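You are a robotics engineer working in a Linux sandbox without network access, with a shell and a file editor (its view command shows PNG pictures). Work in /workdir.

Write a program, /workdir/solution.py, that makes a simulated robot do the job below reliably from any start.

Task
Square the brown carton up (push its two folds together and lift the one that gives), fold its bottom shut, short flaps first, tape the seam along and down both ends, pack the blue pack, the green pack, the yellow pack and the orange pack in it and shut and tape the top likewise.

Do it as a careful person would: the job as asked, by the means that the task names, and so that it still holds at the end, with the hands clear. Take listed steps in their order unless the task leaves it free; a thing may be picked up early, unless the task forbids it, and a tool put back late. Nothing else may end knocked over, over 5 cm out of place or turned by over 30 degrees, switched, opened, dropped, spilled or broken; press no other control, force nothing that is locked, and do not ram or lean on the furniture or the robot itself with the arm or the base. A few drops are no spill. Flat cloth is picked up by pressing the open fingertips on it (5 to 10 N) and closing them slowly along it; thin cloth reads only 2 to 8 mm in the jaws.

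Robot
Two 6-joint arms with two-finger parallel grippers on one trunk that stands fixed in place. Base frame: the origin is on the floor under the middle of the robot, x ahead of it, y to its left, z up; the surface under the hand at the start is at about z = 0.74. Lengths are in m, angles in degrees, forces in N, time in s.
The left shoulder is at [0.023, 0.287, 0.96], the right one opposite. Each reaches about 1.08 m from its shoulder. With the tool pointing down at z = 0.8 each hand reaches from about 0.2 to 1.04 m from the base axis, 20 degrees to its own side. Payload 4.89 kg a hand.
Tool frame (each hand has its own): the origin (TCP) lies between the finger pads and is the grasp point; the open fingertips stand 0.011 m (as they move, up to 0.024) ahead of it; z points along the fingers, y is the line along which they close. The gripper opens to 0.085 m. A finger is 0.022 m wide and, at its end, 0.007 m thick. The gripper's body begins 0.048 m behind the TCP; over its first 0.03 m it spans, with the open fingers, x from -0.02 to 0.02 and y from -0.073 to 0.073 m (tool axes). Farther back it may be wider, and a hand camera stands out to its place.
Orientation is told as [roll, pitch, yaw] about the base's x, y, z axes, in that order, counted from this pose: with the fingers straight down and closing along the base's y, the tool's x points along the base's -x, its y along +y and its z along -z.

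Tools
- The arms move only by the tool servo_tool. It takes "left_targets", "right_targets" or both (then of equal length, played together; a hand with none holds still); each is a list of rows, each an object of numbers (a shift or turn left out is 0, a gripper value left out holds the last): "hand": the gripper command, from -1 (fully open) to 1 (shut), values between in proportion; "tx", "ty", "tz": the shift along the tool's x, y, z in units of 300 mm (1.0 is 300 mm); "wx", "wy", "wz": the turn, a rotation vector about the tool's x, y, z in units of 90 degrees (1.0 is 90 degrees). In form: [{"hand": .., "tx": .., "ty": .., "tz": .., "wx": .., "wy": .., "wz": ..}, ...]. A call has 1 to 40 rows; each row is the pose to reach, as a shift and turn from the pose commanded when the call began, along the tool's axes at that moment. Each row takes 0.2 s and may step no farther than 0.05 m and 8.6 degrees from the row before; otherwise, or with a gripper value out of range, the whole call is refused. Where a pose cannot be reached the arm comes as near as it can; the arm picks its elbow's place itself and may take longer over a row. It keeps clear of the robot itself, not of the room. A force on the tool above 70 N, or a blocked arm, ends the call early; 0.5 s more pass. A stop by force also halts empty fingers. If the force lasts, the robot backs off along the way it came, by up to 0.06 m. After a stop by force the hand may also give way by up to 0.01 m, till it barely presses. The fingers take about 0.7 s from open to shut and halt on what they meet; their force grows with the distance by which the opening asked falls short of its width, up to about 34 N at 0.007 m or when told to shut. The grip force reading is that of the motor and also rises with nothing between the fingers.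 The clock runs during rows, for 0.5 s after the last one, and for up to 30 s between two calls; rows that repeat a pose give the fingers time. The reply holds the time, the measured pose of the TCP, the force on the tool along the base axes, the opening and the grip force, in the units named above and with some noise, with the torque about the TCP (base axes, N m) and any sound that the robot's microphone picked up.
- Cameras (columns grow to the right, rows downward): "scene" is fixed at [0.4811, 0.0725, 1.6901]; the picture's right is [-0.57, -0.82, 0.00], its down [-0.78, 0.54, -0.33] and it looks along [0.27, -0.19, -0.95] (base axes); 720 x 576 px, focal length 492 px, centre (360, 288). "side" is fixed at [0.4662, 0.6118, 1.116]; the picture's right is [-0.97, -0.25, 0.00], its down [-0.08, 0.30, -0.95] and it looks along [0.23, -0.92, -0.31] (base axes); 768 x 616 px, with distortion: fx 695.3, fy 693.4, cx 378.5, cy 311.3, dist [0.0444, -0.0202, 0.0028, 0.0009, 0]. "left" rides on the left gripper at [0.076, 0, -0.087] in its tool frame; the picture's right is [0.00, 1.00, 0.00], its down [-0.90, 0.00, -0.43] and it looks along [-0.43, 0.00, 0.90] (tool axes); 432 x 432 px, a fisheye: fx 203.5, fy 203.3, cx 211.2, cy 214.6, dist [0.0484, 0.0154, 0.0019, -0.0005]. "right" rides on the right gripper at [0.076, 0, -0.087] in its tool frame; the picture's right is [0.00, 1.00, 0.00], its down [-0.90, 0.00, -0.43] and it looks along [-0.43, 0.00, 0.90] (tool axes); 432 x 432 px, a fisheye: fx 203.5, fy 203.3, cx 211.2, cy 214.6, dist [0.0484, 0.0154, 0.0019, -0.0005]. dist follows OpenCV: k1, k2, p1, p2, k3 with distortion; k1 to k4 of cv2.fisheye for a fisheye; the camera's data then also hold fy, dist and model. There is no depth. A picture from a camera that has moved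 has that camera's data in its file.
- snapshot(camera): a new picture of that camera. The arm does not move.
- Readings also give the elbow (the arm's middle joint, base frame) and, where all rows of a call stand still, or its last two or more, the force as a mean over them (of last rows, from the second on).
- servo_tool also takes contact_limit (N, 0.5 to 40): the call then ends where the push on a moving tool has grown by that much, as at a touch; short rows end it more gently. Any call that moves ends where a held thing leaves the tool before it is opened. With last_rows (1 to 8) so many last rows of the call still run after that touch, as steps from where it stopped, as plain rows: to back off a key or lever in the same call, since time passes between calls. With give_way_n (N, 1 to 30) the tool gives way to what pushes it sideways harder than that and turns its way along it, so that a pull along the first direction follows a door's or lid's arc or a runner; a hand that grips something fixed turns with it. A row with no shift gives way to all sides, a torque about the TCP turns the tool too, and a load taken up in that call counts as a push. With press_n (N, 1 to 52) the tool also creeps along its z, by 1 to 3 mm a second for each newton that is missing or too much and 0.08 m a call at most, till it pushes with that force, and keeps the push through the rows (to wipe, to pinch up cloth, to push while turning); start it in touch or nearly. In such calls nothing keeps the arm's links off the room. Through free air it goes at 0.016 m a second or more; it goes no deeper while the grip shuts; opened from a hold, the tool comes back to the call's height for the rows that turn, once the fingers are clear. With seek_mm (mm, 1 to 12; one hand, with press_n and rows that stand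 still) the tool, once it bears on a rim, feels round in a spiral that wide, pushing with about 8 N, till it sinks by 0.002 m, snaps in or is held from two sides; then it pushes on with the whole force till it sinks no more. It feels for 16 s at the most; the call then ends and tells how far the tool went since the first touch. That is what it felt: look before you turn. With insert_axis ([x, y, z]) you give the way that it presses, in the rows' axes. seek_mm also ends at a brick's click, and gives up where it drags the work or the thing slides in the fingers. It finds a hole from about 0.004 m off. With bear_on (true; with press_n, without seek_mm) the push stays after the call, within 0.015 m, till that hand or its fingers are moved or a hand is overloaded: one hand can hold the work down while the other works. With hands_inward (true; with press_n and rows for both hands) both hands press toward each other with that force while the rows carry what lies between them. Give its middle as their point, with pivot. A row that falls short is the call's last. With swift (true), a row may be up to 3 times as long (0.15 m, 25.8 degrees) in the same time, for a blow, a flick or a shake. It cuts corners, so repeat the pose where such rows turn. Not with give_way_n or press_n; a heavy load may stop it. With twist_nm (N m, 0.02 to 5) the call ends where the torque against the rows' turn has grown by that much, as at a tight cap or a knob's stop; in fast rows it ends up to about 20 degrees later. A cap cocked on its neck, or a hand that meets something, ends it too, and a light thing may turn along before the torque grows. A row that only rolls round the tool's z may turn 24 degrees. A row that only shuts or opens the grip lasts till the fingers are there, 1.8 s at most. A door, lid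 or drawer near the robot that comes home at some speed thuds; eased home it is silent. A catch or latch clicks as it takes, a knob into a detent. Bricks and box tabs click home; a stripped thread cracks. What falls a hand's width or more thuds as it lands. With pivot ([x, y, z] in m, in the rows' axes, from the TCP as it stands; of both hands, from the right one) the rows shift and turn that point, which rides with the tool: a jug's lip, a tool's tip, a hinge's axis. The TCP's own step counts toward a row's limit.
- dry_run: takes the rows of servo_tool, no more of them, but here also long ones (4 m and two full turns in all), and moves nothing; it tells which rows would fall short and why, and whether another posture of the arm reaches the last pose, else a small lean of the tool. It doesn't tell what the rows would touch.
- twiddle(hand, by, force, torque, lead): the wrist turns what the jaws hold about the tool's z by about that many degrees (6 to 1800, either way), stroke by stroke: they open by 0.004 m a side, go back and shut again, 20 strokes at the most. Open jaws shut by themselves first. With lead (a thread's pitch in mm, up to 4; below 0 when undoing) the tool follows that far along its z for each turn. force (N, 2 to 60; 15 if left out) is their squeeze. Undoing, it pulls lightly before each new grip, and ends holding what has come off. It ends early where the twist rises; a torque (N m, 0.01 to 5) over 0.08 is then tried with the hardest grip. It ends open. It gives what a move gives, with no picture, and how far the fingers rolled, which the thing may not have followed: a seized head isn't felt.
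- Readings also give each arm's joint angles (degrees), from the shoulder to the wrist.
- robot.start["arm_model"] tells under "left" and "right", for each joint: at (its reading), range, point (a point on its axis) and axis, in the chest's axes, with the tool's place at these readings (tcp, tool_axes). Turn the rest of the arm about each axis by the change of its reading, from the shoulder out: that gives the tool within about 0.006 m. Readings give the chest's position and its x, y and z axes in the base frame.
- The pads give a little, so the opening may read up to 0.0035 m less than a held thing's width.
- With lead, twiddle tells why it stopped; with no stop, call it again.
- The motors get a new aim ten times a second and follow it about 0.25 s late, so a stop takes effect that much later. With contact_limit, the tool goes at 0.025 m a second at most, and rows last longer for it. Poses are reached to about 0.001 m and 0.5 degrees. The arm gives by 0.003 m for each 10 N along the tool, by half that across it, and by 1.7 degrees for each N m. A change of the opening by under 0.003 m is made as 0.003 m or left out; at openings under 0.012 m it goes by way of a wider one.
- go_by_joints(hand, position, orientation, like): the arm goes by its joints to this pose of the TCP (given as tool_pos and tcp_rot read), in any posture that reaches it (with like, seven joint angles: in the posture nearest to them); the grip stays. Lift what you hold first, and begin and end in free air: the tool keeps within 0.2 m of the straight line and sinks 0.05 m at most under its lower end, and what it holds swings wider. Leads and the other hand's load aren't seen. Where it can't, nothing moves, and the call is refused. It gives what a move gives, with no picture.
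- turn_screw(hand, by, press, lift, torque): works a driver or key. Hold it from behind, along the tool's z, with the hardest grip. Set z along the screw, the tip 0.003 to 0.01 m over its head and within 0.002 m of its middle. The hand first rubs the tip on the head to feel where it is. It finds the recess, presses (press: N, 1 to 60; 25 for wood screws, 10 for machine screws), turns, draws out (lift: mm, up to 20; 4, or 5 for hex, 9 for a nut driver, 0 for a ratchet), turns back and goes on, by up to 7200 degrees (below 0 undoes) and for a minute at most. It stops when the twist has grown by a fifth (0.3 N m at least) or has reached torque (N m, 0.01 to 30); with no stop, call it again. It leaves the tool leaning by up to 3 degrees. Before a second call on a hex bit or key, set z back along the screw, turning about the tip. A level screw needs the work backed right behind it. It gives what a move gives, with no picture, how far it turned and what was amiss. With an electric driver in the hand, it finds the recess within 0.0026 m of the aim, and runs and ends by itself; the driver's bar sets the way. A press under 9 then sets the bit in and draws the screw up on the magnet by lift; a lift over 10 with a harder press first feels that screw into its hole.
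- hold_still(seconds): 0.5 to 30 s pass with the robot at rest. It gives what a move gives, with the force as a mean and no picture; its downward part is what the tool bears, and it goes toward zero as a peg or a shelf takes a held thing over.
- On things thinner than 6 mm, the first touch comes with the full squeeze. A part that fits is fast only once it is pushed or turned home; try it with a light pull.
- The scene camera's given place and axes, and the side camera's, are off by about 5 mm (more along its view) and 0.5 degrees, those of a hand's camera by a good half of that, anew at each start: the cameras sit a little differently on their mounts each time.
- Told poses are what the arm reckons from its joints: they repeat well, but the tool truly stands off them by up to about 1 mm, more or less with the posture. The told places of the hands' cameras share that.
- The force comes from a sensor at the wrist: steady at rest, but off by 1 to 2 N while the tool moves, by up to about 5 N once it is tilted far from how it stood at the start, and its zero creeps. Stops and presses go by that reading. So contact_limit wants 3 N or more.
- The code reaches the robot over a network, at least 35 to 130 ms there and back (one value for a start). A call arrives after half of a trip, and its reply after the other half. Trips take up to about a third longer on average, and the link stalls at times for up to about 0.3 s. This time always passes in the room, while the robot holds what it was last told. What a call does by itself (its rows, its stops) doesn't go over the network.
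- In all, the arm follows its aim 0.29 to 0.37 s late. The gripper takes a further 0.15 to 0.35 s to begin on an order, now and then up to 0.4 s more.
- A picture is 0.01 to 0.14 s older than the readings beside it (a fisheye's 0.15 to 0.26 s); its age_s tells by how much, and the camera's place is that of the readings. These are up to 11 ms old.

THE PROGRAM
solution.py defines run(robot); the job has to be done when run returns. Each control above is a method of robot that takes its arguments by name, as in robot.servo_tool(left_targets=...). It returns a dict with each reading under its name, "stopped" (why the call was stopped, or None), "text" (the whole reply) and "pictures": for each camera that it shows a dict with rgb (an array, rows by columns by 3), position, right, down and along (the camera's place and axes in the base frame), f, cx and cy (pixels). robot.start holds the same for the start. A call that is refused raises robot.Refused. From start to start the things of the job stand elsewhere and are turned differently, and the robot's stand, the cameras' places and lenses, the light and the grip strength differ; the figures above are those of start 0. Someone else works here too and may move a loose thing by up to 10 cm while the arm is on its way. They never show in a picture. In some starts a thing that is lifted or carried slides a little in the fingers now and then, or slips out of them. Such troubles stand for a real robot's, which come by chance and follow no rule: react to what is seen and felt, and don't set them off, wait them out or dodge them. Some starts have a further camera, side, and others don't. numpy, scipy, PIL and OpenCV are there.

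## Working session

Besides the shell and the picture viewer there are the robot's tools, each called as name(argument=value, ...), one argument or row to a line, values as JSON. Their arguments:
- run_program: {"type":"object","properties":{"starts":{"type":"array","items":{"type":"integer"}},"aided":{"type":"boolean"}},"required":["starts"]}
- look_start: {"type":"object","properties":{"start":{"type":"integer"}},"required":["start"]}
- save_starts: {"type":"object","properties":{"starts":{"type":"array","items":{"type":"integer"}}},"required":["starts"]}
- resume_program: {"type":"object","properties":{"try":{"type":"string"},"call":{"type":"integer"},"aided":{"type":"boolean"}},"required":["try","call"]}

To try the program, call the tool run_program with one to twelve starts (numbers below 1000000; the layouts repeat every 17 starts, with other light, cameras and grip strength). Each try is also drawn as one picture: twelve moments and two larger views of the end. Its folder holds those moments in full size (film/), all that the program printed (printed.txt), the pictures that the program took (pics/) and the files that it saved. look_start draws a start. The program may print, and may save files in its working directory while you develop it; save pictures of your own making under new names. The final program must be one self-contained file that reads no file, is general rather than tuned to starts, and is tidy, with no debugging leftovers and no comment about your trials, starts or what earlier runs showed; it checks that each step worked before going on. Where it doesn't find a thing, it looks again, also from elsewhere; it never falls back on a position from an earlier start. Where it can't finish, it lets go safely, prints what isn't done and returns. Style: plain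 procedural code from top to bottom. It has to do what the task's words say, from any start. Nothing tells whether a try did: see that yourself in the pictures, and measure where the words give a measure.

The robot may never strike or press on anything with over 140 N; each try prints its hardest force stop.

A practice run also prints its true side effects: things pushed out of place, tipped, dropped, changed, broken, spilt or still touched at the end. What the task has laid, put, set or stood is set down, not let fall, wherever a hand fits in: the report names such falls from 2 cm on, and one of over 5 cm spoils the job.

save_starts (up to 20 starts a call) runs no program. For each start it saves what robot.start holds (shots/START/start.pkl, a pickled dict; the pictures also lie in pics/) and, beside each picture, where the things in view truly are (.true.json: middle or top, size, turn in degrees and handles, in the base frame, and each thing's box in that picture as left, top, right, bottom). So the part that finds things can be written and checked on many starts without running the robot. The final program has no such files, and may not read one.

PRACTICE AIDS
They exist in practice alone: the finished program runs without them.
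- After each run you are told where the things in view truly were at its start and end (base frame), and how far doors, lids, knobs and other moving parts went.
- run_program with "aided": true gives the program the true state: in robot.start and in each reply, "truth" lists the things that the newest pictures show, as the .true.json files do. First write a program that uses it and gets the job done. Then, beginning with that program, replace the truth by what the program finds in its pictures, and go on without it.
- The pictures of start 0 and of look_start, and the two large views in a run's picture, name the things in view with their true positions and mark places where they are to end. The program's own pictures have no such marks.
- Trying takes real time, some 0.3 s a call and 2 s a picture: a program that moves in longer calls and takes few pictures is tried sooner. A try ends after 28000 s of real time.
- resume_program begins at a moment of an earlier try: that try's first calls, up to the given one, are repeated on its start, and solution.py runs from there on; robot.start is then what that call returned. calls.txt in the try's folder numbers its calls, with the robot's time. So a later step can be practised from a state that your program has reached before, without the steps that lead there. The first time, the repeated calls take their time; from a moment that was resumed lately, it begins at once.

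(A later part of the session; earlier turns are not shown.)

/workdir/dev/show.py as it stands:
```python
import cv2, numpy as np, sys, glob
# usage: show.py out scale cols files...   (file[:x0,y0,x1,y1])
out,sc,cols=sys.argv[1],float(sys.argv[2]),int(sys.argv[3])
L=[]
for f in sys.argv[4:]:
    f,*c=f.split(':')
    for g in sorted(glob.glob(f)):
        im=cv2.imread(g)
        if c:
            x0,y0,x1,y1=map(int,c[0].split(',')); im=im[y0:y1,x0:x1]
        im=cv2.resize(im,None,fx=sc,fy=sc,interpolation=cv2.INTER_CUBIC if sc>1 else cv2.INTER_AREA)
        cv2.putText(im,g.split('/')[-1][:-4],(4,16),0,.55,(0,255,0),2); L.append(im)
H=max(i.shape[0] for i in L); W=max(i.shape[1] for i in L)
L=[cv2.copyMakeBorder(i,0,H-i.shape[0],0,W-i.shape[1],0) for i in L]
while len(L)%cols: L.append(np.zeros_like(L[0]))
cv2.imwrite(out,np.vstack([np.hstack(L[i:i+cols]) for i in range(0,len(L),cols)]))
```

```bash
cd /workdir && cat src/3_see.py
```

```text
# ---------------------------------------------------------------- finding the carton

def find_edge(picture):
    """The x of the bench's front edge, where the wood begins; or None."""
    xs = np.arange(0.35, 0.85, 0.002)
    warmth = sample(picture, picture["warmth"], grid(xs, np.arange(-0.8, 0.1, 0.01), [BENCH]))
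    rises = ((warmth[6:] > -0.28) & (warmth[:-6] <= -0.28)).mean(axis=(1, 2))
    return xs[3:-3][rises > 0.8 * rises.max()].max() - 0.004 if rises.max() > 0.2 else None


def carton_block(state):
    """The block that the carton fills in this state; of an open carton, only the rim."""
    length, width, tall = HALF_LENGTH, HALF_WIDTH + BOARD / 2, HALF_HEIGHT + FLAP
    if state in ("standing", "upright"):
        return np.diag([length - 0.001, width, 0.0001]), CENTRE_HEIGHT[state] + tall
    half = {"flat": (FLAT_LENGTH / 2 - 0.001, tall, FLAT_THICKNESS / 2), "half open": (length, tall, 0.042),
            "tube": (length, tall, width), "bottom up": (length, width, tall - FLAP / 2),
            "on its side": (length, tall - FLAP / 2, width), "closed": (length, width, HALF_HEIGHT + BOARD)}[state]
    spans = np.diag(half)
    spans[0, 2] = SLANT.get(state, 0.0)
    return spans, half[2]


def find_carton(picture, state, guess, reach, swing):
    """The score and the frame of the carton: its board is a little warmer than the wood, and its inside is dark."""
    block = carton_block(state)
    middle = pose([-0.009 * (state == "half open"), -FLAP / 2 * (state == "on its side"), 0], np.eye(3))
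    if state in ("standing", "upright"):
        layer = -picture["light"] / 0.4
    else:
        layer = np.clip((picture["warmth"] + 0.09) / 0.07, 0, 1)
    score, rough = fit_block(picture, [layer], block, guess @ middle, reach, swing, [0.014, 0.012, 0.012, 0.012])
    frame = fit_block(picture, [3 * picture["warmth"], picture["light"]], block, rough, 0.006, 1.5,
                      [0.003] * 3, sharpness)[1]
    frame[2, 3] = BENCH + CENTRE_HEIGHT[state]
    return score, frame @ np.linalg.inv(middle)


def slots_shown(picture, flat):
    """How much shows of the two dark slots between the flat carton's upper flaps."""
    vs = np.linspace(HALF_HEIGHT + 0.01, HALF_HEIGHT + FLAP - 0.01, 10)
    points = grid(SLOT + np.linspace(-0.016, 0.016, 33), np.r_[-vs, vs], [FLAT_THICKNESS])
    light = sample(picture, picture["light"], place(flat, points))
    return np.mean(np.median(light, axis=0) - light[6:-6].min(axis=0) > 0.2)


def tape_shown(picture, box, start, end):
    """How much of the line between two points of the carton is taped."""
    points = np.linspace(start, end, 20)[:, None] + np.outer([-0.05, 0.05, -0.01, 0.01], [0, 1, 0])
    warmth = sample(picture, picture["warmth"], place(box, points))
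    return np.mean(warmth[:, 2:].min(axis=1) - warmth[:, :2].max(axis=1) > 0.2)


def see_carton(*states, reach=0.11, swing=30):
    """The carton's frame. Notes in which of the states it is; the first is the one expected."""
    def find(picture):
        fits = []
        for state in states:
            score, frame = find_carton(picture, state, world["carton"], reach, swing)
            if score < 0.35 or (state == "flat" and not world["folds lifted"] and slots_shown(picture, frame) < 0.6):
                continue
            if state == "bottom up":
                score += 0.5 * tape_shown(picture, frame, *SEAM) - 0.25
            fits.append((score + 0.05 * (state == states[0]), state, frame))
        if not fits:
            return None
        _, world["state"], world["carton"] = max(fits, key=lambda fit: fit[0])
        return world["carton"]

    middle = np.array([*world["carton"][:2, 3], BENCH + max(CENTRE_HEIGHT[state] for state in states)])
    return search("carton", "right", middle, 0.38, find)


def check_tape(box):
    """Looks from each end for the tape down that end and along the seam."""
    for hand, end in (("right", SEAM[1]), ("left", SEAM[0])):
        picture = look_at(hand, place(box, [2.4 * end[0], 0, 0]), 0.3, aside=50)
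        corner = np.array([np.sign(end[0]) * (HALF_LENGTH + BOARD / 2), 0, HALF_HEIGHT])
        lines = (end * [0, 0, 1], end), (corner - UP * 0.008, corner - UP * 0.03)
        park(hand)
        if min(tape_shown(picture, box, *line) for line in lines) < 0.7:
            raise Trouble("the tape is not along the seam and down both ends")


# ---------------------------------------------------------------- finding the tape gun

def find_gun(picture):
    """The gun's frame from its red hub, ringed by tape, and its red handle; or None."""
    hulls = patches(coloured(picture, "red"), 60)
    arm = HANDLE_END + [HANDLE_SIZE[0] / 2, 0, 0] - HUB
    for hull in hulls:
        hub, area = centre_and_area(picture, hull, 2 * GUN_HEIGHT)
        ring = hub + np.array([toward(angle) for angle in range(0, 360, 10)]) * (HUB_RADIUS + ROLL_RADIUS) / 2
        taped = np.mean(sample(picture, coloured(picture, "tape", "orange"), ring) > 0.5)
        if not 0.7 < area / (np.pi * HUB_RADIUS ** 2) < 1.25 or taped < 0.6:
            continue
        for other in hulls:
            handle, area = centre_and_area(picture, other, GUN_HEIGHT + 0.005)
            offset = (handle - hub)[:2]
            if abs(np.linalg.norm(offset) - np.linalg.norm(arm)) < 0.015 and 0.8 < area / HANDLE_SIZE[:2].prod() < 2.2:
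                heading = np.degrees(np.arctan2(offset[1], offset[0]) - np.arctan2(arm[1], arm[0]))
                return level_pose(*hub[:2], heading, GUN_HEIGHT) @ pose(-HUB, np.eye(3))
    return None


def find_tipped_gun(picture):
    """A frame at the hub of a gun that stands on its edge, from its handle and the tape in line with that; or None."""
    for hull in patches(coloured(picture, "red"), 60):
        outline = at_height(picture, hull, GUN_HEIGHT)[:, :2].astype(np.float32)
        middle, sides, angle = cv2.minAreaRect(outline)
        if not (0.1 < max(sides) < 0.17 and 0.02 < min(sides) < 0.06):
            continue
        for heading in angle + 90 * (sides[1] > sides[0]) + np.array([0, 180]):
            hub = level_pose(*middle, heading, ROLL_RADIUS) @ pose([0.12, 0, 0], turn([1, 0, 0], 90))
            top = place(hub, grid(np.linspace(-0.02, 0.02, 5), [0.04], np.linspace(-0.015, 0.015, 5)))
            if np.mean(sample(picture, coloured(picture, "tape", "orange"), top) > 0.5) > 0.5:
                return hub
    return None


def see_gun():
    def find(picture):
        frame = find_gun(picture)
        return find_tipped_gun(picture) if frame is None and world["gun home"] is not None else frame

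    world["gun"] = search("tape gun", "right", world["gun"][:3, 3], 0.3, find)
    return world["gun"]


def roll_shown(tipped, side):
    """How much of the roll and the hub of a gun on its edge shows from one side; the side plate hides them."""
    picture = look_at("right", place(tipped, [-0.15, 0, side * 0.18]), 0.3)
    face = place(tipped, grid(np.linspace(-0.03, 0.03, 13), np.linspace(-0.035, 0.02, 12), [side * GUN_HEIGHT]))
    return np.mean(sample(picture, picture["warmth"], face) > 0.2)


def gun_hold():
    """The pose of the tool in the gun's frame, as the handle is taken."""
    return tool_with([0, 0, 0.004], GUN_GRIP, tool_axes(blend(-UP, toward(0), GUN_LEAN), toward(180)))


def see_handle():
    """How the end of the held handle, close before the camera, is off its place: x, y, z (mm) and tilt."""
    picture, mount = snapshot("right"), gun_hold()[:3, :3]
    along = blend(mount[:, 2], -mount[:, 0], CAMERA_TILT)
    picture.update(right=mount[:, 1], down=np.cross(along, mount[:, 1]), along=along)
    hulls = patches(coloured(picture, "red"), 3000)
    if not hulls:
        raise Trouble("the tape gun's handle is not in the hand")
    outline = cv2.polylines(np.zeros(picture["light"].shape, np.uint8), [max(hulls, key=cv2.contourArea)], True, 1)
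    pixels = np.argwhere(outline[2:-2, 2:-2])[::5, ::-1] + 2
    sights = place(gun_hold(), HAND_CAMERA) + rays(picture, pixels)[:, None] * np.arange(0.01, 0.09, 0.0005)[:, None]

    def misses(off):
        handle = pose(HANDLE_END + off[:3] / 1000, turn([0, 1, 0], off[3]))
        from_middle = place(np.linalg.inv(handle), sights) - HANDLE_SIZE * [0.5, 0, 0]
        beyond = abs(from_middle) - HANDLE_SIZE / 2 + HANDLE_ROUNDING
        gaps = np.linalg.norm(np.maximum(beyond, 0), axis=2) + np.minimum(beyond.max(axis=2), 0) - HANDLE_ROUNDING
        return gaps.min(axis=1) * 1000

    return optimize.least_squares(misses, np.zeros(4), loss="soft_l1", f_scale=0.2).x


def see_gun_hold():
    """The pose of the tool in the held gun's frame, and whether the gun has only swung between the pads."""
    # The offset along the handle at the grasp is as likely the camera's as the gun's, so half of it counts.
    along, _, across, tilt = see_handle() - world["held"]["handle"] * [0.5, 1, 1, 1]
    swing = np.degrees(np.arctan2(across, 1000 * (GUN_GRIP[0] - HANDLE_END[0]) - along))
    firm = -4 < swing < 5.5 and abs(tilt - swing) < 7
    end, axes = HANDLE_END + np.array([along, 0, across]) / 1000, turn([0, 1, 0], swing if firm else tilt)
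    return np.linalg.inv(tool_with(HANDLE_END, end, axes)) @ gun_hold(), firm


# ---------------------------------------------------------------- finding the packs

def in_work_area(point):
    """Whether a point is on the free front part of the bench, which is narrower behind the tape gun."""
    return 0 < point[0] - world["edge"] < (0.48 if point[1] > world["gun"][1, 3] + 0.2 else 0.3)


def in_carton(point):
    return clearance(world["carton"], np.array([HALF_LENGTH, HALF_WIDTH, 1]), [*point, 0]) == 0


def pile_at(point):
    """The height over the bench at which a pack comes to rest here."""
    if world["state"] != "upright" or not in_carton(point):
        return 0.0
    return max([2 * BOARD] + [frame[2, 3] + size[2] / 2 - BENCH for frame, size in world["packed"].values()
                              if clearance(frame, np.array([size[0] / 2, size[1] / 2, 1]), [*point, 0.025]) < 0])


def filled(picture, hull):
    return cv2.fillConvexPoly(np.zeros(picture["light"].shape, np.float32), hull, 1)


def labels(picture, name):
    """The outlines of the white patches that have more of this pack's colour round them than of any other's."""
    grey = cv2.morphologyEx(coloured(picture, "grey").astype(np.uint8), cv2.MORPH_OPEN, np.ones((3, 3), np.uint8))
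    count, parts, stats, _ = cv2.connectedComponentsWithStats(grey, connectivity=4)
    colours = {other: coloured(picture, other) for other in PACKS}
    for part in [part for part in range(1, count) if stats[part, cv2.CC_STAT_AREA] > 60]:
        white = picture["white"] * (parts == part)
        hull = cv2.convexHull(np.argwhere(white > white.max() - 0.25)[:, ::-1])
        inside = filled(picture, hull)
        ring = cv2.dilate(inside, np.ones((9, 9), np.uint8)) > inside
        counts = {other: colour[ring].sum() for other, colour in colours.items()}
        if counts[name] == max(counts.values()) > 0.06 * ring.sum() and grey[inside > 0].mean() > 0.85:
            yield hull


def find_pack(picture, name):
    """The score, the frame and the size of a pack as it lies: by its label if that is up, else by its colour."""
    length, width, height = PACKS[name]
    colour = coloured(picture, name)
    shapes = [(hull, PACKS[name], [LABEL * length, LABEL * width, 0.0001]) for hull in labels(picture, name)]
    for hull in patches(colour, 60):
        if colour[filled(picture, hull) > 0].mean() > 0.8:
            shapes += [(hull, size, size) for size in (PACKS[name], (length, height, width), (width, height, length))]
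    fits = [(0.0, None, None)]
    for hull, size, shown in shapes:
        floor = pile_at(centre_and_area(picture, hull, size[2])[0])
        block = np.diag(shown) / 2, floor + size[2] - shown[2] / 2
        centre, area = centre_and_area(picture, hull, block[1])
        from_above = unit(picture["position"] - centre)[2] > 0.6
        if from_above and in_work_area(centre) and 0.6 < area / (shown[0] * shown[1]) < 3.5:
            score, frame = fit_block(picture, [filled(picture, hull)], block, level_pose(*centre[:2], 0), 0.01, 90,
                                     [0.005] + [0.004] * 4)
            frame[2, 3] = BENCH + floor + size[2] / 2
            fits.append((score, frame, size))
    return max(fits, key=lambda fit: fit[0])


def note_packs(picture, wanted):
    """Notes the packs that the picture shows well and that are not packed yet. Returns the wanted one's frame."""
    found = None
    for name in [name for name in PACKS if name not in world["packed"]]:
        score, frame, size = find_pack(picture, name)
        if score > (0.7 if name == wanted else 0.8):
            world["packs"][name] = frame, size
            found = frame if name == wanted else found
    return found


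def see_pack(name):
    """The frame and the size of a pack, on the bench or in the carton."""
    point = world["packs"][name][0][:3, 3] if name in world["packs"] else np.array([world["edge"] + 0.17, 0.06, BENCH])
    hand = "right" if point[1] < -0.15 or in_carton(point) else "left"
    search(f"{name} pack", hand, point, 0.36, lambda picture: note_packs(picture, name))
    park(hand)
    return world["packs"][name]


def survey():
    """Finds the bench's edge, the flat carton, the tape gun and the packs."""
    for y in (-0.33, -0.45, -0.2):
        edge = find_edge(look_at("right", np.array([0.74, y, BENCH]), 0.42))
        if edge is not None:
            break
    else:
        raise Trouble("the bench's edge is not to be seen")
    world.update(edge=edge, carton=level_pose(edge + 0.17, -0.27, -90))
    flat = see_carton("flat", reach=0.2, swing=60)
    world["gun"] = level_pose(edge + 0.2, flat[1, 3] - 0.3, 0, GUN_HEIGHT)
    see_gun()
    park("right")
    for name in PACKS:
        if name not in world["packs"]:
            see_pack(name)
    world["left"] = max(frame[1, 3] for frame, _ in world["packs"].values()) + 0.02
```

```bash
cd /workdir && R=runs/071_start137; python3 dev/show.py /tmp/a.png 0.8 3 $R/film/06_251s.png $R/film/07_316s.png $R/film/08_393s.png $R/pics/140_right.png $R/pics/148_right.png $R/pics/175_right.png $R/pics/178_right.png $R/pics/180_right.png $R/pics/182_right.png; sed -n 100,165p $R/calls.txt | tr '\n' ';'; ls $R/pics | wc -l
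```

```text
100 229.0 s servo_tool;101 229.1 s snapshot;102 231.9 s servo_tool;103 235.4 s servo_tool;104 237.2 s servo_tool;105 240.3 s servo_tool;106 241.9 s servo_tool;107 242.0 s snapshot;108 243.7 s servo_tool;109 245.8 s servo_tool;110 245.8 s snapshot;111 251.5 s servo_tool;112 251.5 s snapshot;113 253.7 s servo_tool;114 254.9 s servo_tool;115 255.8 s servo_tool;116 257.4 s servo_tool;117 263.1 s servo_tool;118 267.7 s servo_tool;119 267.7 s snapshot;120 269.9 s servo_tool;121 274.9 s servo_tool;122 276.0 s servo_tool;123 281.2 s servo_tool;124 282.1 s servo_tool;125 282.9 s servo_tool;126 283.8 s servo_tool;127 284.6 s servo_tool;128 286.6 s servo_tool;129 288.6 s servo_tool;130 294.1 s servo_tool;131 295.0 s servo_tool;132 295.9 s servo_tool;133 297.5 s servo_tool;134 299.2 s servo_tool;135 300.6 s servo_tool;136 303.1 s servo_tool;137 303.9 s servo_tool;138 304.8 s servo_tool;139 305.6 s servo_tool;140 307.3 s servo_tool;141 308.2 s servo_tool;142 309.0 s servo_tool;143 312.1 s servo_tool;144 312.2 s snapshot;145 315.7 s servo_tool;146 315.8 s snapshot;147 317.3 s servo_tool;148 317.4 s snapshot;149 319.3 s servo_tool;150 319.4 s snapshot;151 321.4 s servo_tool;152 326.4 s servo_tool;153 327.5 s servo_tool;154 328.9 s servo_tool;155 329.9 s servo_tool;156 331.6 s servo_tool;157 332.9 s servo_tool;158 334.2 s servo_tool;159 338.4 s servo_tool;160 342.1 s servo_tool;161 342.2 s snapshot;162 344.2 s servo_tool;163 350.1 s servo_tool;164 352.1 s servo_tool;165 357.3 s servo_tool;100
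```

View /tmp/a.png

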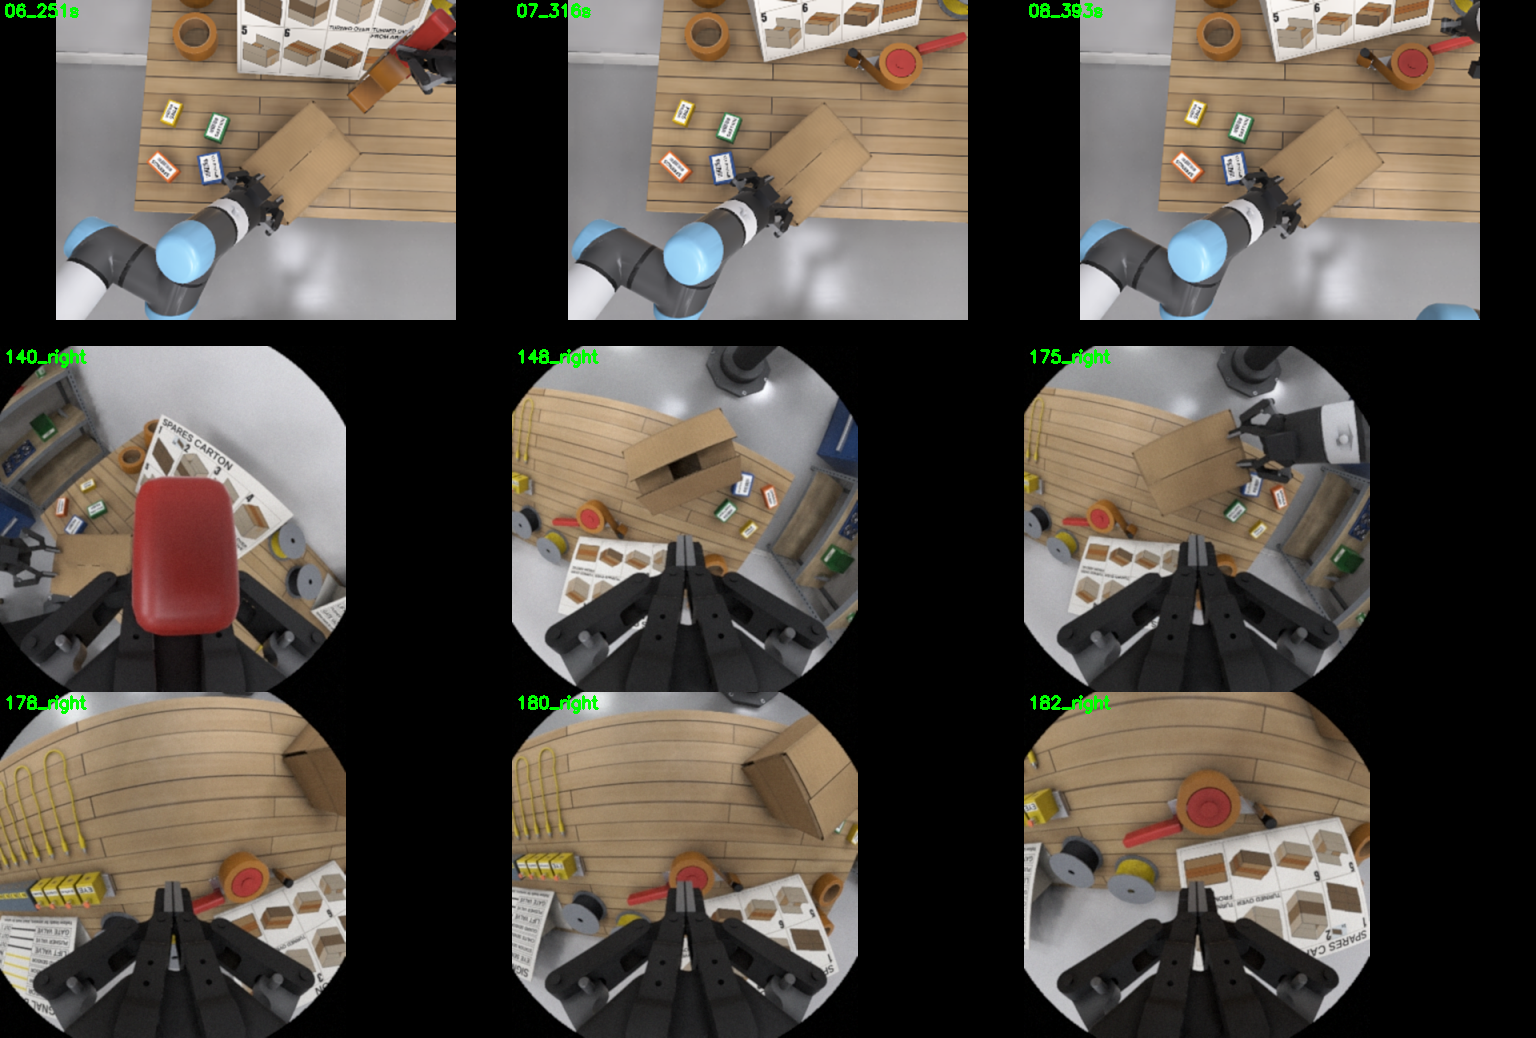

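```bash
cd /workdir && grep -l -i "gun has slipped\|gun.*slip" runs/*/printed.txt runs/*/moves.txt 2>/dev/null; echo; grep -i -h "slipped" runs/*/printed.txt | sort | uniq -c; echo; ls runs | wc -l; cat dev/bv.sh dev/bf.sh; ls dev
```

```text
runs/028_start9/printed.txt
runs/043_start15/printed.txt
runs/046_start33/printed.txt
runs/048_start107/printed.txt
runs/049_start108/printed.txt
runs/050_start112/printed.txt
runs/059_start129/printed.txt
runs/071_start136/printed.txt
runs/071_start137/printed.txt
runs/028_start9/moves.txt
runs/043_start15/moves.txt
runs/046_start33/moves.txt
runs/050_start112/moves.txt

      4 Picking the tape gun up: the tape gun has slipped out of the fingers.
      1 Trying to pack the blue pack: the blue pack has slipped out of the fingers.
      5 Trying to pack the green pack: the green pack has slipped out of the fingers.
      5 Trying to pack the orange pack: the orange pack has slipped out of the fingers.
      2 Trying to pack the yellow pack: the yellow pack has slipped out of the fingers.
      1 Trying to put the tape gun back: the tape gun has slipped out of the fingers.
      2 Trying to shut and tape its bottom: the tape gun has slipped out of the fingers.
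      2 Trying to shut and tape its top: the tape gun has slipped out of the fingers.

144
#!/bin/bash
# real vision + logging (works aided or not); extra files may override run
cd /workdir; cat src/[1-7]_*.py dev/aid.py dev/aid3.py "$@" > solution.py; python3 -m py_compile solution.py
#!/bin/bash
# final build
cd /workdir; cat src/[1-7]_*.py > solution.py; python3 -m py_compile solution.py
L.py
aid.py
aid2.py
aid3.py
all.sh
audit.py
b.sh
ba.sh
bf.sh
bv.sh
calls.py
cam.py
card.png
col.py
data.py
e1.py
e10.py
e11.py
e12.py
e13.py
e14.py
e15.py
e16.py
e17.py
e2.py
e3.py
e4.py
e5.py
e6.py
e7.py
e8.py
e9.py
ends.py
ends2.py
fake.py
fake2.py
final_049.py
final_059.py
final_071.py
fold_sim.py
g.py
gun.png
k1.py
k2.py
k3.py
kin.py
lay.py
layouts.pkl
lib.py
m0.png
m1.png
m2.png
mont.py
moves.txt
mv.py
p.py
pic.py
res.py
res2.py
show.py
src_049
t.py
top.py
v.png
v1.py
v10.py
v2.py
v3.py
v4.py
v5.py
v6.py
v7.py
v8.py
v9.py
vis.py
w.py
wall.py
x1.py
x2.py
x3.py
x4.py
x5.py
x6.py
x7.py
x8.py
x9.py
```

```bash
cd /workdir && cat src/4_carton.py
```

```text
# ---------------------------------------------------------------- room on the bench

def pack_balls(but=None):
    return [[*frame[:3, 3], np.hypot(*size[:2]) / 2] for name, (frame, size) in world["packs"].items() if name != but]


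def gun_balls():
    parts = [(HUB, ROLL_RADIUS), (ROLLER, 0.02), (HANDLE_END, 0.015), (GUN_GRIP + [-0.03, 0, 0], 0.02)]
    return [[*place(world["gun"], point), radius] for point, radius in parts]


def lying_depth():
    """The x of a lying carton: at the bench's front, so that wrists below the bench's top have room."""
    return max(world["edge"] + 0.065, 0.6)


def opening_place(flat):
    """Where to slide the flat carton to have room for a hand at each fold; None if it lies well enough."""
    balls = pack_balls() + gun_balls()
    half = np.array([FLAT_LENGTH / 2, HALF_HEIGHT + FLAP, 0.1])
    x = lying_depth()

    def merit(goal):
        way = min(clearance(between(flat, goal, share), half, balls) for share in (0.2, 0.4, 0.6, 0.8, 1.0))
        folds = clearance(goal, np.array([FLAT_LENGTH / 2 + 0.035, 0.04, 0.1]), balls)
        return (min(way, 0.015) + min(folds, 0.03) - 0.4 * abs(goal[0, 3] - x) - 0.03 * abs(goal[1, 3] + 0.17)
                - 0.0004 * abs(heading_of(goal) + 90))

    best = max((level_pose(x, y, heading) for y in np.arange(-0.5, 0.0, 0.01) for heading in (-100, -90, -80)),
               key=merit)
    return None if merit(flat) > merit(best) - 0.009 else best


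def standing_place(state, heading):
    """Where the carton is set down: as near the robot's middle as the packs leave room for it and the hands."""
    x = lying_depth() if state in ("tube", "on its side") else max(world["edge"] + 0.115, 0.71)
    half = np.array([0.175, 0.125, 0.2] if state == "on its side" else [0.115, 0.085, 0.2])
    room = 0.045 if state == "upright" else 0.015
    wanted = -0.1 if world["packs"] else world["carton"][1, 3]

    def merit(goal):
        return (min(clearance(goal, half, pack_balls()), room) + min(clearance(goal, half, gun_balls()), 0.05)
                - 0.1 * abs(goal[1, 3] - wanted) - 2 * max(0, -0.31 - goal[1, 3]) * (state != "on its side"))

    return max((level_pose(x, y, heading, CENTRE_HEIGHT[state]) for y in np.arange(-0.45, 0.0, 0.005)), key=merit)


# ---------------------------------------------------------------- squaring the carton up

def slide_flat(flat, goal):
    """Slides and turns the flat carton on the bench, under a fingertip of each hand."""
    spots = {"left": [-0.13, -0.015, FLAT_THICKNESS], "right": [0.09, -0.015, FLAT_THICKNESS]}
    leans = {"left": toward(-35) * 0.7, "right": toward(10) * 0.4}

    def fingers_on(frame, above):
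        return {hand: touching(place(frame, spots[hand]) + UP * above, UP,
                               tool_axes(leans[hand] - UP, -leans[hand]), SHUT) for hand in HANDS}

    grip(left=SHUT, right=SHUT)
    come_down(0.92, **fingers_on(flat, 0.012))
    tare(*HANDS)
    move(step=0.004, **fingers_on(flat, 0.0))
    depths = {hand: bear(hand, 8) for hand in HANDS}
    # The fingertips creep on the board, so they go a little farther than the carton has to.
    way = [fingers_on(between(flat, goal, share), 0.0) for share in np.linspace(0, 1.1, 9)[1:]]
    move(step=0.01, **{hand: [shifted(step[hand], -UP * depths[hand]) for step in way] for hand in HANDS})
    rise(0.92, *HANDS)


def push_folds(flat):
    """Pushes the two folds together, lifts the right one, and bends it past square against its spring."""
    u, v = flat[:3, 0], flat[:3, 1]
    hinge, wall, opening = np.array([0.03, 0.003]), 0.149, 0.05

    def drift(angle):
        return u * 0.06 * np.clip((angle - 50) / 35, 0, 1)

    def left(beyond, angle=0.0, height=0.001):
        axes = tool_axes(blend(blend(-UP, v, 20), u, np.clip((angle - 50) * 0.6, 0, 20)), -u)
        height += FINGER_WIDTH / 2 * abs(axes[2, 0]) + FINGER_THICKNESS * abs(axes[2, 1])
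        return touching(place(flat, [-FLAT_LENGTH / 2 - beyond, 0, height]) + drift(angle), -u, axes, SHUT)

    def right(along, height, angle=0.0):
        axes = tool_axes(blend(-UP, u, np.interp(angle, [10, 86, 96, 120, 140], [0, 42, 55, 55, 45])), u)
        pad = [-FINGER_WIDTH / 2, 0, fingertips(opening) - 0.008]
        return tool_with(pad, place(flat, [along, 0, height]) + drift(angle), axes)

    def on_arc(angle, press):
        fold = hinge + wall * toward(angle)[:2]
        share = np.clip((angle - 70) / 15, 0, 1)
        outward = unit(unit(fold + [FLAT_LENGTH / 2, -hinge[1]]) * (1 - share) + np.array([0.2, 1]) * share)
        return right(*(fold - outward * press), angle)

    grip(left=SHUT, right=opening)
    come_down(0.92, left=left(0.012, height=0.03), right=right(FLAT_LENGTH / 2 + 0.012, 0.04))
    tare(*HANDS)
    move(step=0.008, left=left(0.012), right=right(FLAT_LENGTH / 2 + 0.012, 0.009))
    if max(push_on(hand, UP) for hand in HANDS) > 12:
        raise Trouble("a finger has come down on the carton")
    move(step=0.003, left=left(-0.005), right=right(FLAT_LENGTH / 2 - 0.014, 0.009))
    world["folds lifted"] = True
    arc = ((10, 0.011), (20, 0.011), (35, 0.004), (50, 0.004), (60, 0), (70, 0), (80, 0), (86, 0), (86, 0.005))
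    move(step=0.01, left=[left(-0.003, angle) for angle, _ in arc], right=[on_arc(*point) for point in arc])
    # Bearing down on the fold keeps the carton from sliding, while the left hand eases off and up to the stop.
    move(step=0.002, left=left(0.006, 86), right=on_arc(86, 0.006))
    move(left=[shifted(link["aim"]["left"], UP * up - u * back) for up, back in ((0.05, 0.04), (0.22, 0.22))])
    move(step=0.008, right=[on_arc(*point) for point in ((90, 0.007), (96, 0.008), (104, 0.008), (115, 0.008),
                                                         (130, 0.005), (141, 0.003))])
    bent = push_on("right", UP) > 9
    move(step=0.01, right=[on_arc(angle, -0.003) for angle in (130, 115, 100, 90)])
    move(step=0.02, right=shifted(link["aim"]["right"], UP * 0.03))
    rise(1.02, "right")
    if not bent:
        raise Trouble("the carton has not bent past square")
    return shifted(flat, drift(90) - u * 0.07 + UP * CENTRE_HEIGHT["tube"])


def square_up():
    """Slides the flat carton to where the hands have room, and opens it into a tube."""
    states = ("half open", "flat", "tube") if world["folds lifted"] else ("flat",)
    flat = see_carton(*states, reach=0.18)
    if world["state"] == "tube":
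        return
    for _ in range(3):
        goal = opening_place(flat)
        if goal is None:
            break
        slide_flat(flat, goal)
        world["carton"] = goal
        flat = see_carton(*states[:2])
    world.update(carton=push_folds(flat), state="tube")


# ---------------------------------------------------------------- turning the carton over

def squeezing(box, pitch, beyond):
    """Both hands at the carton's end walls, pitched about the seam; at pitch 0 they point down."""
    poses = {}
    for hand, side in zip(HANDS, (-1, 1)):
        outward = side * box[:3, 0]
        axes = tool_axes(blend(blend(-UP, -box[:3, 1], pitch), -outward, 30), outward)
        wall = box[:3, 3] + outward * (HALF_LENGTH + BOARD / 2 + beyond)
        poses[hand] = tool_with([-FINGER_WIDTH / 2, 0, fingertips(0.06)], wall, axes)
    return poses


def over_ends(box, pitch):
    """Both hands in free air, on their way to or from the carton's end walls."""
    return {hand: raised(hand, target, box[2, 3] + 0.19) for hand, target in squeezing(box, pitch, 0.045).items()}


def carrying(box, goal, pitch, roll):
    """The paths of the two hands that carry the squeezed carton to the goal, rolling it away from the robot."""
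    start = squeezing(box, pitch, -0.004)
    low, high = box[2, 3] - BENCH, goal[2, 3] - BENCH
    paths = {hand: [] for hand in HANDS}
    for share in np.linspace(0, 1, 13):
        frame = between(box, goal, share)
        frame[2, 3] = BENCH + 0.012 + blend(low, high, roll * share)
        motion = frame @ pose([0, 0, 0], turn([1, 0, 0], -roll * share)) @ np.linalg.inv(box)
        for hand in HANDS:
            paths[hand].append(motion @ start[hand])
    return paths


def pitch_for(box, goal, roll):
    """A pitch of the hands with which both arms can carry the carton to the goal, or None."""
    for pitch in (-70, -62, -78, -85) if roll else (-35, -25, -45, -15, -55):
        first, last = squeezing(box, pitch, 0.025), squeezing(goal, pitch + roll, 0.025)
        paths = carrying(box, goal, pitch, roll)
        if (all(reaches(hand, first[hand], *paths[hand][::3], last[hand]) for hand in HANDS)
                and all(reaches(hand, over_ends(box, pitch)[hand], first[hand]) for hand in HANDS)
                and all(reaches(hand, last[hand], over_ends(goal, pitch + roll)[hand]) for hand in HANDS)):
            return pitch
    return None


def carry(box, goal, roll):
    """Squeezes the end walls, which also squares the carton, and moves it to the goal."""
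    pitch = pitch_for(box, goal, roll)
    if pitch is None:
        raise Trouble("the carton is out of reach")
    grip(left=0.06, right=0.06)
    travel(**over_ends(box, pitch))
    if move(step=0.005, touch=12, **squeezing(box, pitch, 0.022)):
        raise Trouble("a hand has come down on the carton")
    tare(*HANDS)
    move(step=0.005, **squeezing(box, pitch, -0.004))
    if push_on("right", box[:3, 0]) - push_on("left", box[:3, 0]) < 8:
        raise Trouble("the carton is not between the hands")
    move(step=0.02, **carrying(box, goal, pitch, roll))
    move(step=0.005, **{hand: [squeezing(goal, pitch + roll, beyond)[hand] for beyond in (-0.004, 0.022)]
                        for hand in HANDS})
    move(**over_ends(goal, pitch + roll))
    world["carton"] = goal


def roll_over(before, after):
    """Rolls the carton a quarter turn about its seam."""
    box = see_carton(before, after)
    headings = (-90, -80, -70) if after == "on its side" else (WORK_HEADING, -60, -75, -90)
    for _ in range(3):
        if world["state"] == after:
            return
        goals = [standing_place(after, heading) for heading in headings if abs(heading_of(box) + 90) < 18]
        goal = next((goal for goal in goals if pitch_for(box, goal, 90) is not None), None)
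        if goal is None:
            carry(box, standing_place(before, -85), 0)
            box = see_carton(before)
        else:
            carry(box, goal, 90)
            box = see_carton(after, before)
    if world["state"] != after:
        raise Trouble("the carton has not rolled over")


def set_for_work(state):
    """Brings the carton to the place and heading at which it is folded and taped."""
    for _ in range(3):
        box, goal = see_carton(state), standing_place(state, WORK_HEADING)
        distance, angle = gap_between(box, goal)
        if distance < 0.025 and angle < 7:
            return box
        carry(box, goal, 0)
    raise Trouble("the carton does not stay in its place")


# ---------------------------------------------------------------- folding

def on_flap(hinge, inward, angle, out, axes, opening, finger=0):
    """The tool pose that has a fingertip on the outer face of a flap, this far out from its hinge."""
    normal = blend(-inward, UP, angle)
    return touching(hinge + out * blend(UP, inward, angle) + normal * BOARD / 2, normal, axes, opening, finger)


def fold_short_flaps(box):
    """Folds both short flaps at once; the open right hand is left holding the two down."""
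    along, across = box[:3, 0], box[:3, 1]
    upright = tool_axes(-UP, -across)

    def far(angle):
        hinge = place(box, [HALF_LENGTH, -0.03, SHORT_HINGE])
        return on_flap(hinge, -along, angle, 0.06, upright, OPEN, np.sign(upright[:, 1] @ along))

    def near(angle):
        hinge, out = place(box, [-HALF_LENGTH, -0.03, SHORT_HINGE]), np.interp(angle, [10, 80], [0.058, 0.028])
        return on_flap(hinge, along, angle, out, tool_axes(along * 0.8 - UP, -along), SHUT)

    grip(left=SHUT, right=OPEN)
    come_down(box[2, 3] + 0.19, left=near(-20), right=far(-20))
    tare(*HANDS)
    move(step=0.008, left=[near(angle) for angle in (0, 15, 30, 50, 70, 90, 97)],
         right=[far(angle) for angle in (0, 15, 30, 42, 52, 62, 75, 85, 96)])
    if not 1.5 < push_on("right", UP) < 30:
        raise Trouble("the short flaps are not down")
    move(left=[shifted(near(97), UP * up - along * back) for up, back in ((0.03, 0.03), (0.12, 0.05))])


def fold_long_flap(hand, box, side, leans):
    """Folds one long flap with the shut fingers, pushing through the carton's middle, and bears on it."""
    along, inward = box[:3, 0], -side * box[:3, 1]
    hinge = place(box, [0, side * HALF_WIDTH, HALF_HEIGHT])

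    def sweep(lean):
        axes = tool_axes(along * lean + inward * 0.42 - UP, -along if hand == "left" else -inward)
        path = [on_flap(hinge, inward, angle, np.interp(angle, [0, 90], [0.064, 0.053]), axes, SHUT)
                for angle in (-20, 0, 15, 30, 45, 60, 75, 90)]
        return [shifted(path[0], UP * 0.035)] + path

    path = sweep(least_lean(hand, sweep, leans))
    grip(**{hand: SHUT})
    if gap_between(link["aim"][hand], path[0])[0] > 0.3:
        travel(**{hand: raised(hand, path[0], box[2, 3] + 0.19)})
    move(**{hand: path[:2]})
    tare(hand)
    if move(step=0.008, touch=25, **{hand: path[2:]}):
        raise Trouble("a long flap jams")
    bear(hand, 13)


def fold_flaps(box):
    """Folds the short flaps, then the long ones; the left hand is left holding both long ones down."""
    along, across = box[:3, 0], box[:3, 1]
    holding = not world["short flaps in"]
    if holding:
        fold_short_flaps(box)
    fold_long_flap("left", box, 1, (0.6, 0.8, 1.0, 1.2, 1.4))
    world["short flaps in"] = True
    if holding:
        box = shifted(box, -across * 0.006)
        move(step=0.02, right=[shifted(link["aim"]["right"], by) for by in (UP * 0.02, UP * 0.1 - across * 0.02)])
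    fold_long_flap("right", box, -1, (-0.15,))

    opening, axes = 0.05, tool_axes(along * 0.7 - UP, -along)

    def astride(angle):
        out = np.interp(angle, [30, 90], [0.06, HALF_WIDTH - (opening + FINGER_THICKNESS) / 2])
        hinge = place(box, [-0.085, HALF_WIDTH, HALF_HEIGHT])
        return on_flap(hinge, -across, angle, out, axes, opening, np.sign(axes[:, 1] @ across))

    move(step=0.015, left=[shifted(link["aim"]["left"], UP * up + across * out)
                           for up, out in ((0.02, 0.005), (0.045, 0.03))])
    grip(left=opening)
    move(left=astride(20))
    tare("left")
    move(step=0.008, left=[astride(angle) for angle in (45, 60, 75, 90)])
    bear("left", 10)
    rise(box[2, 3] + 0.19, "right")
    bear("left", 18)
    tips = place(tool_pose("left"), [0, 0, fingertips(opening)])
    if abs(tips[2] - box[2, 3] - HALF_HEIGHT - 0.008) > 0.012:
        raise Trouble("the long flaps are not flat")
    world["carton"] = box
```

```bash
cd /workdir && for r in 028_start9 043_start15 046_start33 048_start107 049_start108 050_start112 059_start129 071_start136 071_start137; do echo "== $r"; cat runs/$r/printed.txt | head -4 | cut -c1-160; done; cat dev/aid.py dev/aid3.py dev/res2.py
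```

```text
== 028_start9
Trying to pack the blue pack: the fingers have come down on the blue pack.
Trying to shut and tape its top: the tape gun has slipped out of the fingers.
Trying to shut and tape its top: the tape is not along the seam and down both ends.
Trying to shut and tape its top: the tape is not along the seam and down both ends.
== 043_start15
Trying to shut and tape its bottom: the tape gun has slipped out of the fingers.
Trying to shut and tape its bottom: the tape gun is not to be seen.
Trying to shut and tape its bottom: the tape gun is not to be seen.
Trying to shut and tape its bottom: the tape gun is not to be seen.
== 046_start33
Trying to pack the blue pack: the fingers have come down on the blue pack.
Picking the tape gun up: the tape gun has slipped out of the fingers.
The carton is packed, shut and taped.
== 048_start107
Picking the tape gun up: the tape gun has slipped out of the fingers.
The carton is packed, shut and taped.
== 049_start108
Trying to put the tape gun back: the tape gun has slipped out of the fingers.
The carton is packed, shut and taped.
== 050_start112
Trying to pack the green pack: the green pack has slipped out of the fingers.
Trying to pack the yellow pack: the yellow pack has slipped out of the fingers.
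Trying to shut and tape its top: the tape does not follow the roller.
Trying to shut and tape its top: the tape does not follow the roller.
== 059_start129
Picking the tape gun up: the tape gun has slipped out of the fingers.
Trying to shut and tape its bottom: the right hand finds nothing to press on.
The carton is packed, shut and taped.
== 071_start136
Picking the tape gun up: the tape gun has slipped out of the fingers.
The carton is packed, shut and taped.
== 071_start137
Trying to shut and tape its bottom: the tape gun has slipped out of the fingers.
Trying to shut and tape its bottom: a pose is out of reach.
Trying to shut and tape its bottom: a pose is out of reach.
Trying to shut and tape its bottom: a pose is out of reach.
# ---------------------------------------------------------------- DEV: truth in place of vision
import pickle, sys
np.set_printoptions(precision=4, suppress=True, linewidth=170)
DEV = {"n": 0, "log": [], "truth": {}, "fake": None, "seen": {}}
_servo = servo
LOG = open("moves.txt", "w"); _print = print
def print(*a, file=None, **k):
    _print(*a, file=LOG, flush=True)
    if file is None: _print(*a)
def where():
    f = sys._getframe(2); out = []
    while f:
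        if f.f_code.co_name not in ("move", "servo", "run", "<module>", "<dictcomp>") and f.f_code.co_filename == where.__code__.co_filename: out.append("%s:%d" % (f.f_code.co_name, f.f_lineno))
        f = f.f_back
    return " ".join(out[:3])
def servo(**a):
    r = _servo(**a); DEV["n"] += 1
    if DEV["fake"] is None:
        odd = [l[:150] for l in r["text"].split("\n") if l.startswith("heard") or "out of reach" in l]
        if True:
            print(file=LOG, flush=True, *["%d t%.0f %s |" % (DEV["n"], r["time"], where())], *["%s %s F%s g%.4f" % (h[0], r[h + "_tool_pos"], r[h + "_wrist_force"], r[h + "_finger_gap"]) for h in HANDS], *[(r["stopped"] or "")[:90]], *odd)
    return r
def snapshot(camera):
    r = link["robot"].snapshot(camera=camera); p = r["pictures"][camera]; DEV["n"] += 1; t = r.get("truth") or []
    if isinstance(t, dict): t = t.get("things", t)
    DEV["truth"] = {x["name"]: x for x in t}; DEV["seen"].update(DEV["truth"])
    if DEV["fake"] is None:
        DEV["log"].append(dict(n=DEV["n"], cam=camera, where=where(), truth=DEV["truth"], world=pickle.loads(pickle.dumps(world)), tool={h: tool_pose(h) for h in HANDS}, gap={h: float(reading(h, "finger_gap")) for h in HANDS}))
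        pickle.dump(DEV["log"], open("log.pkl", "wb"))
    return p
def true_carton(T, state):
    if state == "flat":
        if "brown carton" in T: t = T["brown carton"]; return level_pose(*t["centre"][:2], t["yaw"]) @ pose([.075, 0, 0], np.eye(3))
        t = T["brown carton inside"]; return level_pose(*t["top"][:2], t["yaw"]) @ pose([.075, .042, 0], np.eye(3))
    A = []; B = []
    for e, s in (("bottom", -1), ("top", 1)):
        for n, p in (("front", [0, s * .048, -.0768]), ("back", [0, s * .048, .0768]), ("left", [-.1068, s * .0435, 0]), ("right", [.1068, s * .0435, 0])):
            t = T.get(f"brown carton {n} {e} flap")
            if t: A.append(p); B.append(t["pivot"])
    for n, p in (("", [0, 0, -.0768]), (" back wall", [0, 0, .0768]), (" left wall", [-.1068, 0, 0]), (" right wall", [.1068, 0, 0])):
        t = T.get("brown carton" + n)
        if t: A.append(p); B.append(t["centre"])
    A = np.array(A); B = np.array(B); R = Rotation.align_vectors(B - B.mean(0), A - A.mean(0))[0].as_matrix()
    c = B.mean(0) - R @ A.mean(0)
    F = level_pose(c[0], c[1], heading_of(R), c[2] - BENCH)
    return F
def flap_text(T):
    return {n.replace("brown carton ", "").replace(" flap", "").replace(" bottom", "B").replace(" top", "T"): t["now"] for n, t in T.items() if "now" in t and abs(t["now"]) > .9 and n[-9:] not in ("back wall", "left wall")}
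def true_thing(T, name, height):
    t = T[name]; return level_pose(*t["centre"][:2], t["yaw"], height)
def say(tag, F, *more):
    if DEV["fake"] is None: print("   >>", tag, F[:3, 3], "%.1f" % heading_of(F), *more)

# ---------------------------------------------------------------- DEV: real vision, logged against the truth
def snapshot(camera, raw=snapshot):
    return with_tints(raw(camera), camera)
def mm(F, G, mod=360): return "%.1f %.1f h%.1f" % (*((F - G)[:2, 3] * 1000), (heading_of(F) - heading_of(G) + mod / 2) % mod - mod / 2)
def note(*a): print("   >>", DEV["n"], *a, file=LOG)
def find_carton(picture, state, guess, reach, swing, raw=find_carton):
    s, F = raw(picture, state, guess, reach, swing); e = ""
    try: e = mm(F, true_carton(DEV["truth"], state))
    except Exception: pass
    note("carton", state, "%.2f" % s, F[:2, 3], "%.1f" % heading_of(F), "| moved", mm(F, guess), "| err", e, "slots %.2f" % slots_shown(picture, F) if state == "flat" else "", flap_text(DEV["truth"]))
    return s, F
def find_gun(picture, raw=find_gun):
    F = raw(picture); note("gun", None if F is None else (F[:2, 3], round(heading_of(F))), mm(F, true_thing(DEV["truth"], "red tape gun", 0)) if F is not None and "red tape gun" in DEV["truth"] else "")
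    return F
def find_pack(picture, name, raw=find_pack):
    s, F, size = raw(picture, name); t = DEV["truth"].get(name + " pack")
    note(name, "%.2f" % s, "" if F is None else F[:3, 3], "" if size in (None, PACKS[name]) else size, t and F is not None and mm(F, true_thing(DEV["truth"], name + " pack", 0), 180), t and (t["centre"], t["tilt"]))
    return s, F, size
def see_handle(raw=see_handle):
    q = raw(); t = DEV["truth"].get("red tape gun")
    r = None
    try:
        G = tool_pose("right") @ np.linalg.inv(gun_hold()); c = np.array(t["centre"]); h = np.array(t["handles"][0]); a = unit(G[:3, :3] @ DEV.get("hd", np.array([-.0935, -.016, 0]))); b = unit(h - c)
        G = pose(c, Rotation.from_rotvec(np.cross(a, b)).as_matrix() @ G[:3, :3]); B = np.linalg.inv(world["carton"]); r = "roller %s" % (place(B, place(G, ROLLER)) * 1000).round(0)
    except Exception: pass
    note("handle", q.round(1), t and ((place(gun_hold(), place(np.linalg.inv(tool_pose("right")), t["centre"])) * 1000).round(1), t["tilt"]), r)
    return q
def tape_shown(picture, box, a, b, raw=tape_shown):
    v = raw(picture, box, a, b); note("tape", v); return v
_attempt = attempt
def attempt(title, *a):
    DEV.setdefault("marks", {})[title] = (DEV["n"], pickle.loads(pickle.dumps(world)), dict(link["board"])); pickle.dump((DEV["marks"], link["robot"].start.get("arm_model")), open("marks.pkl", "wb")); print("== %d %s" % (DEV["n"], title), file=LOG)
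    return _attempt(title, *a)
"""res2.py RUN n : appends a shim that restores the world logged at snapshot n and calls experiment()"""
import sys,glob,pickle,base64
d=sorted(glob.glob('/workdir/runs/%s*'%sys.argv[1]))[0]; marks,am=pickle.load(open(d+'/marks.pkl','rb')); n=int(sys.argv[2])
w=[e for e in pickle.load(open(d+'/log.pkl','rb')) if e['n']<=n][-1]['world']; bd=list(marks.values())[-1][2]
blob=base64.b64encode(pickle.dumps((w,am,bd))).decode()
open('/workdir/solution.py','a').write('''
import base64
def run(robot):
    w, am, link["board"] = pickle.loads(base64.b64decode(%r)); world.update(w); DEV["n"] = %d
    robot.start.update({"arm_model": am, "chest position": [0, 0, .96], "chest axes": np.eye(3)})
    link.update(robot=robot); servo(left_targets=[{"tx": 0.}], right_targets=[{"tx": 0.}])
    for h in HANDS: link["aim"][h] = tool_pose(h)
    experiment()
'''%(blob,n))
```

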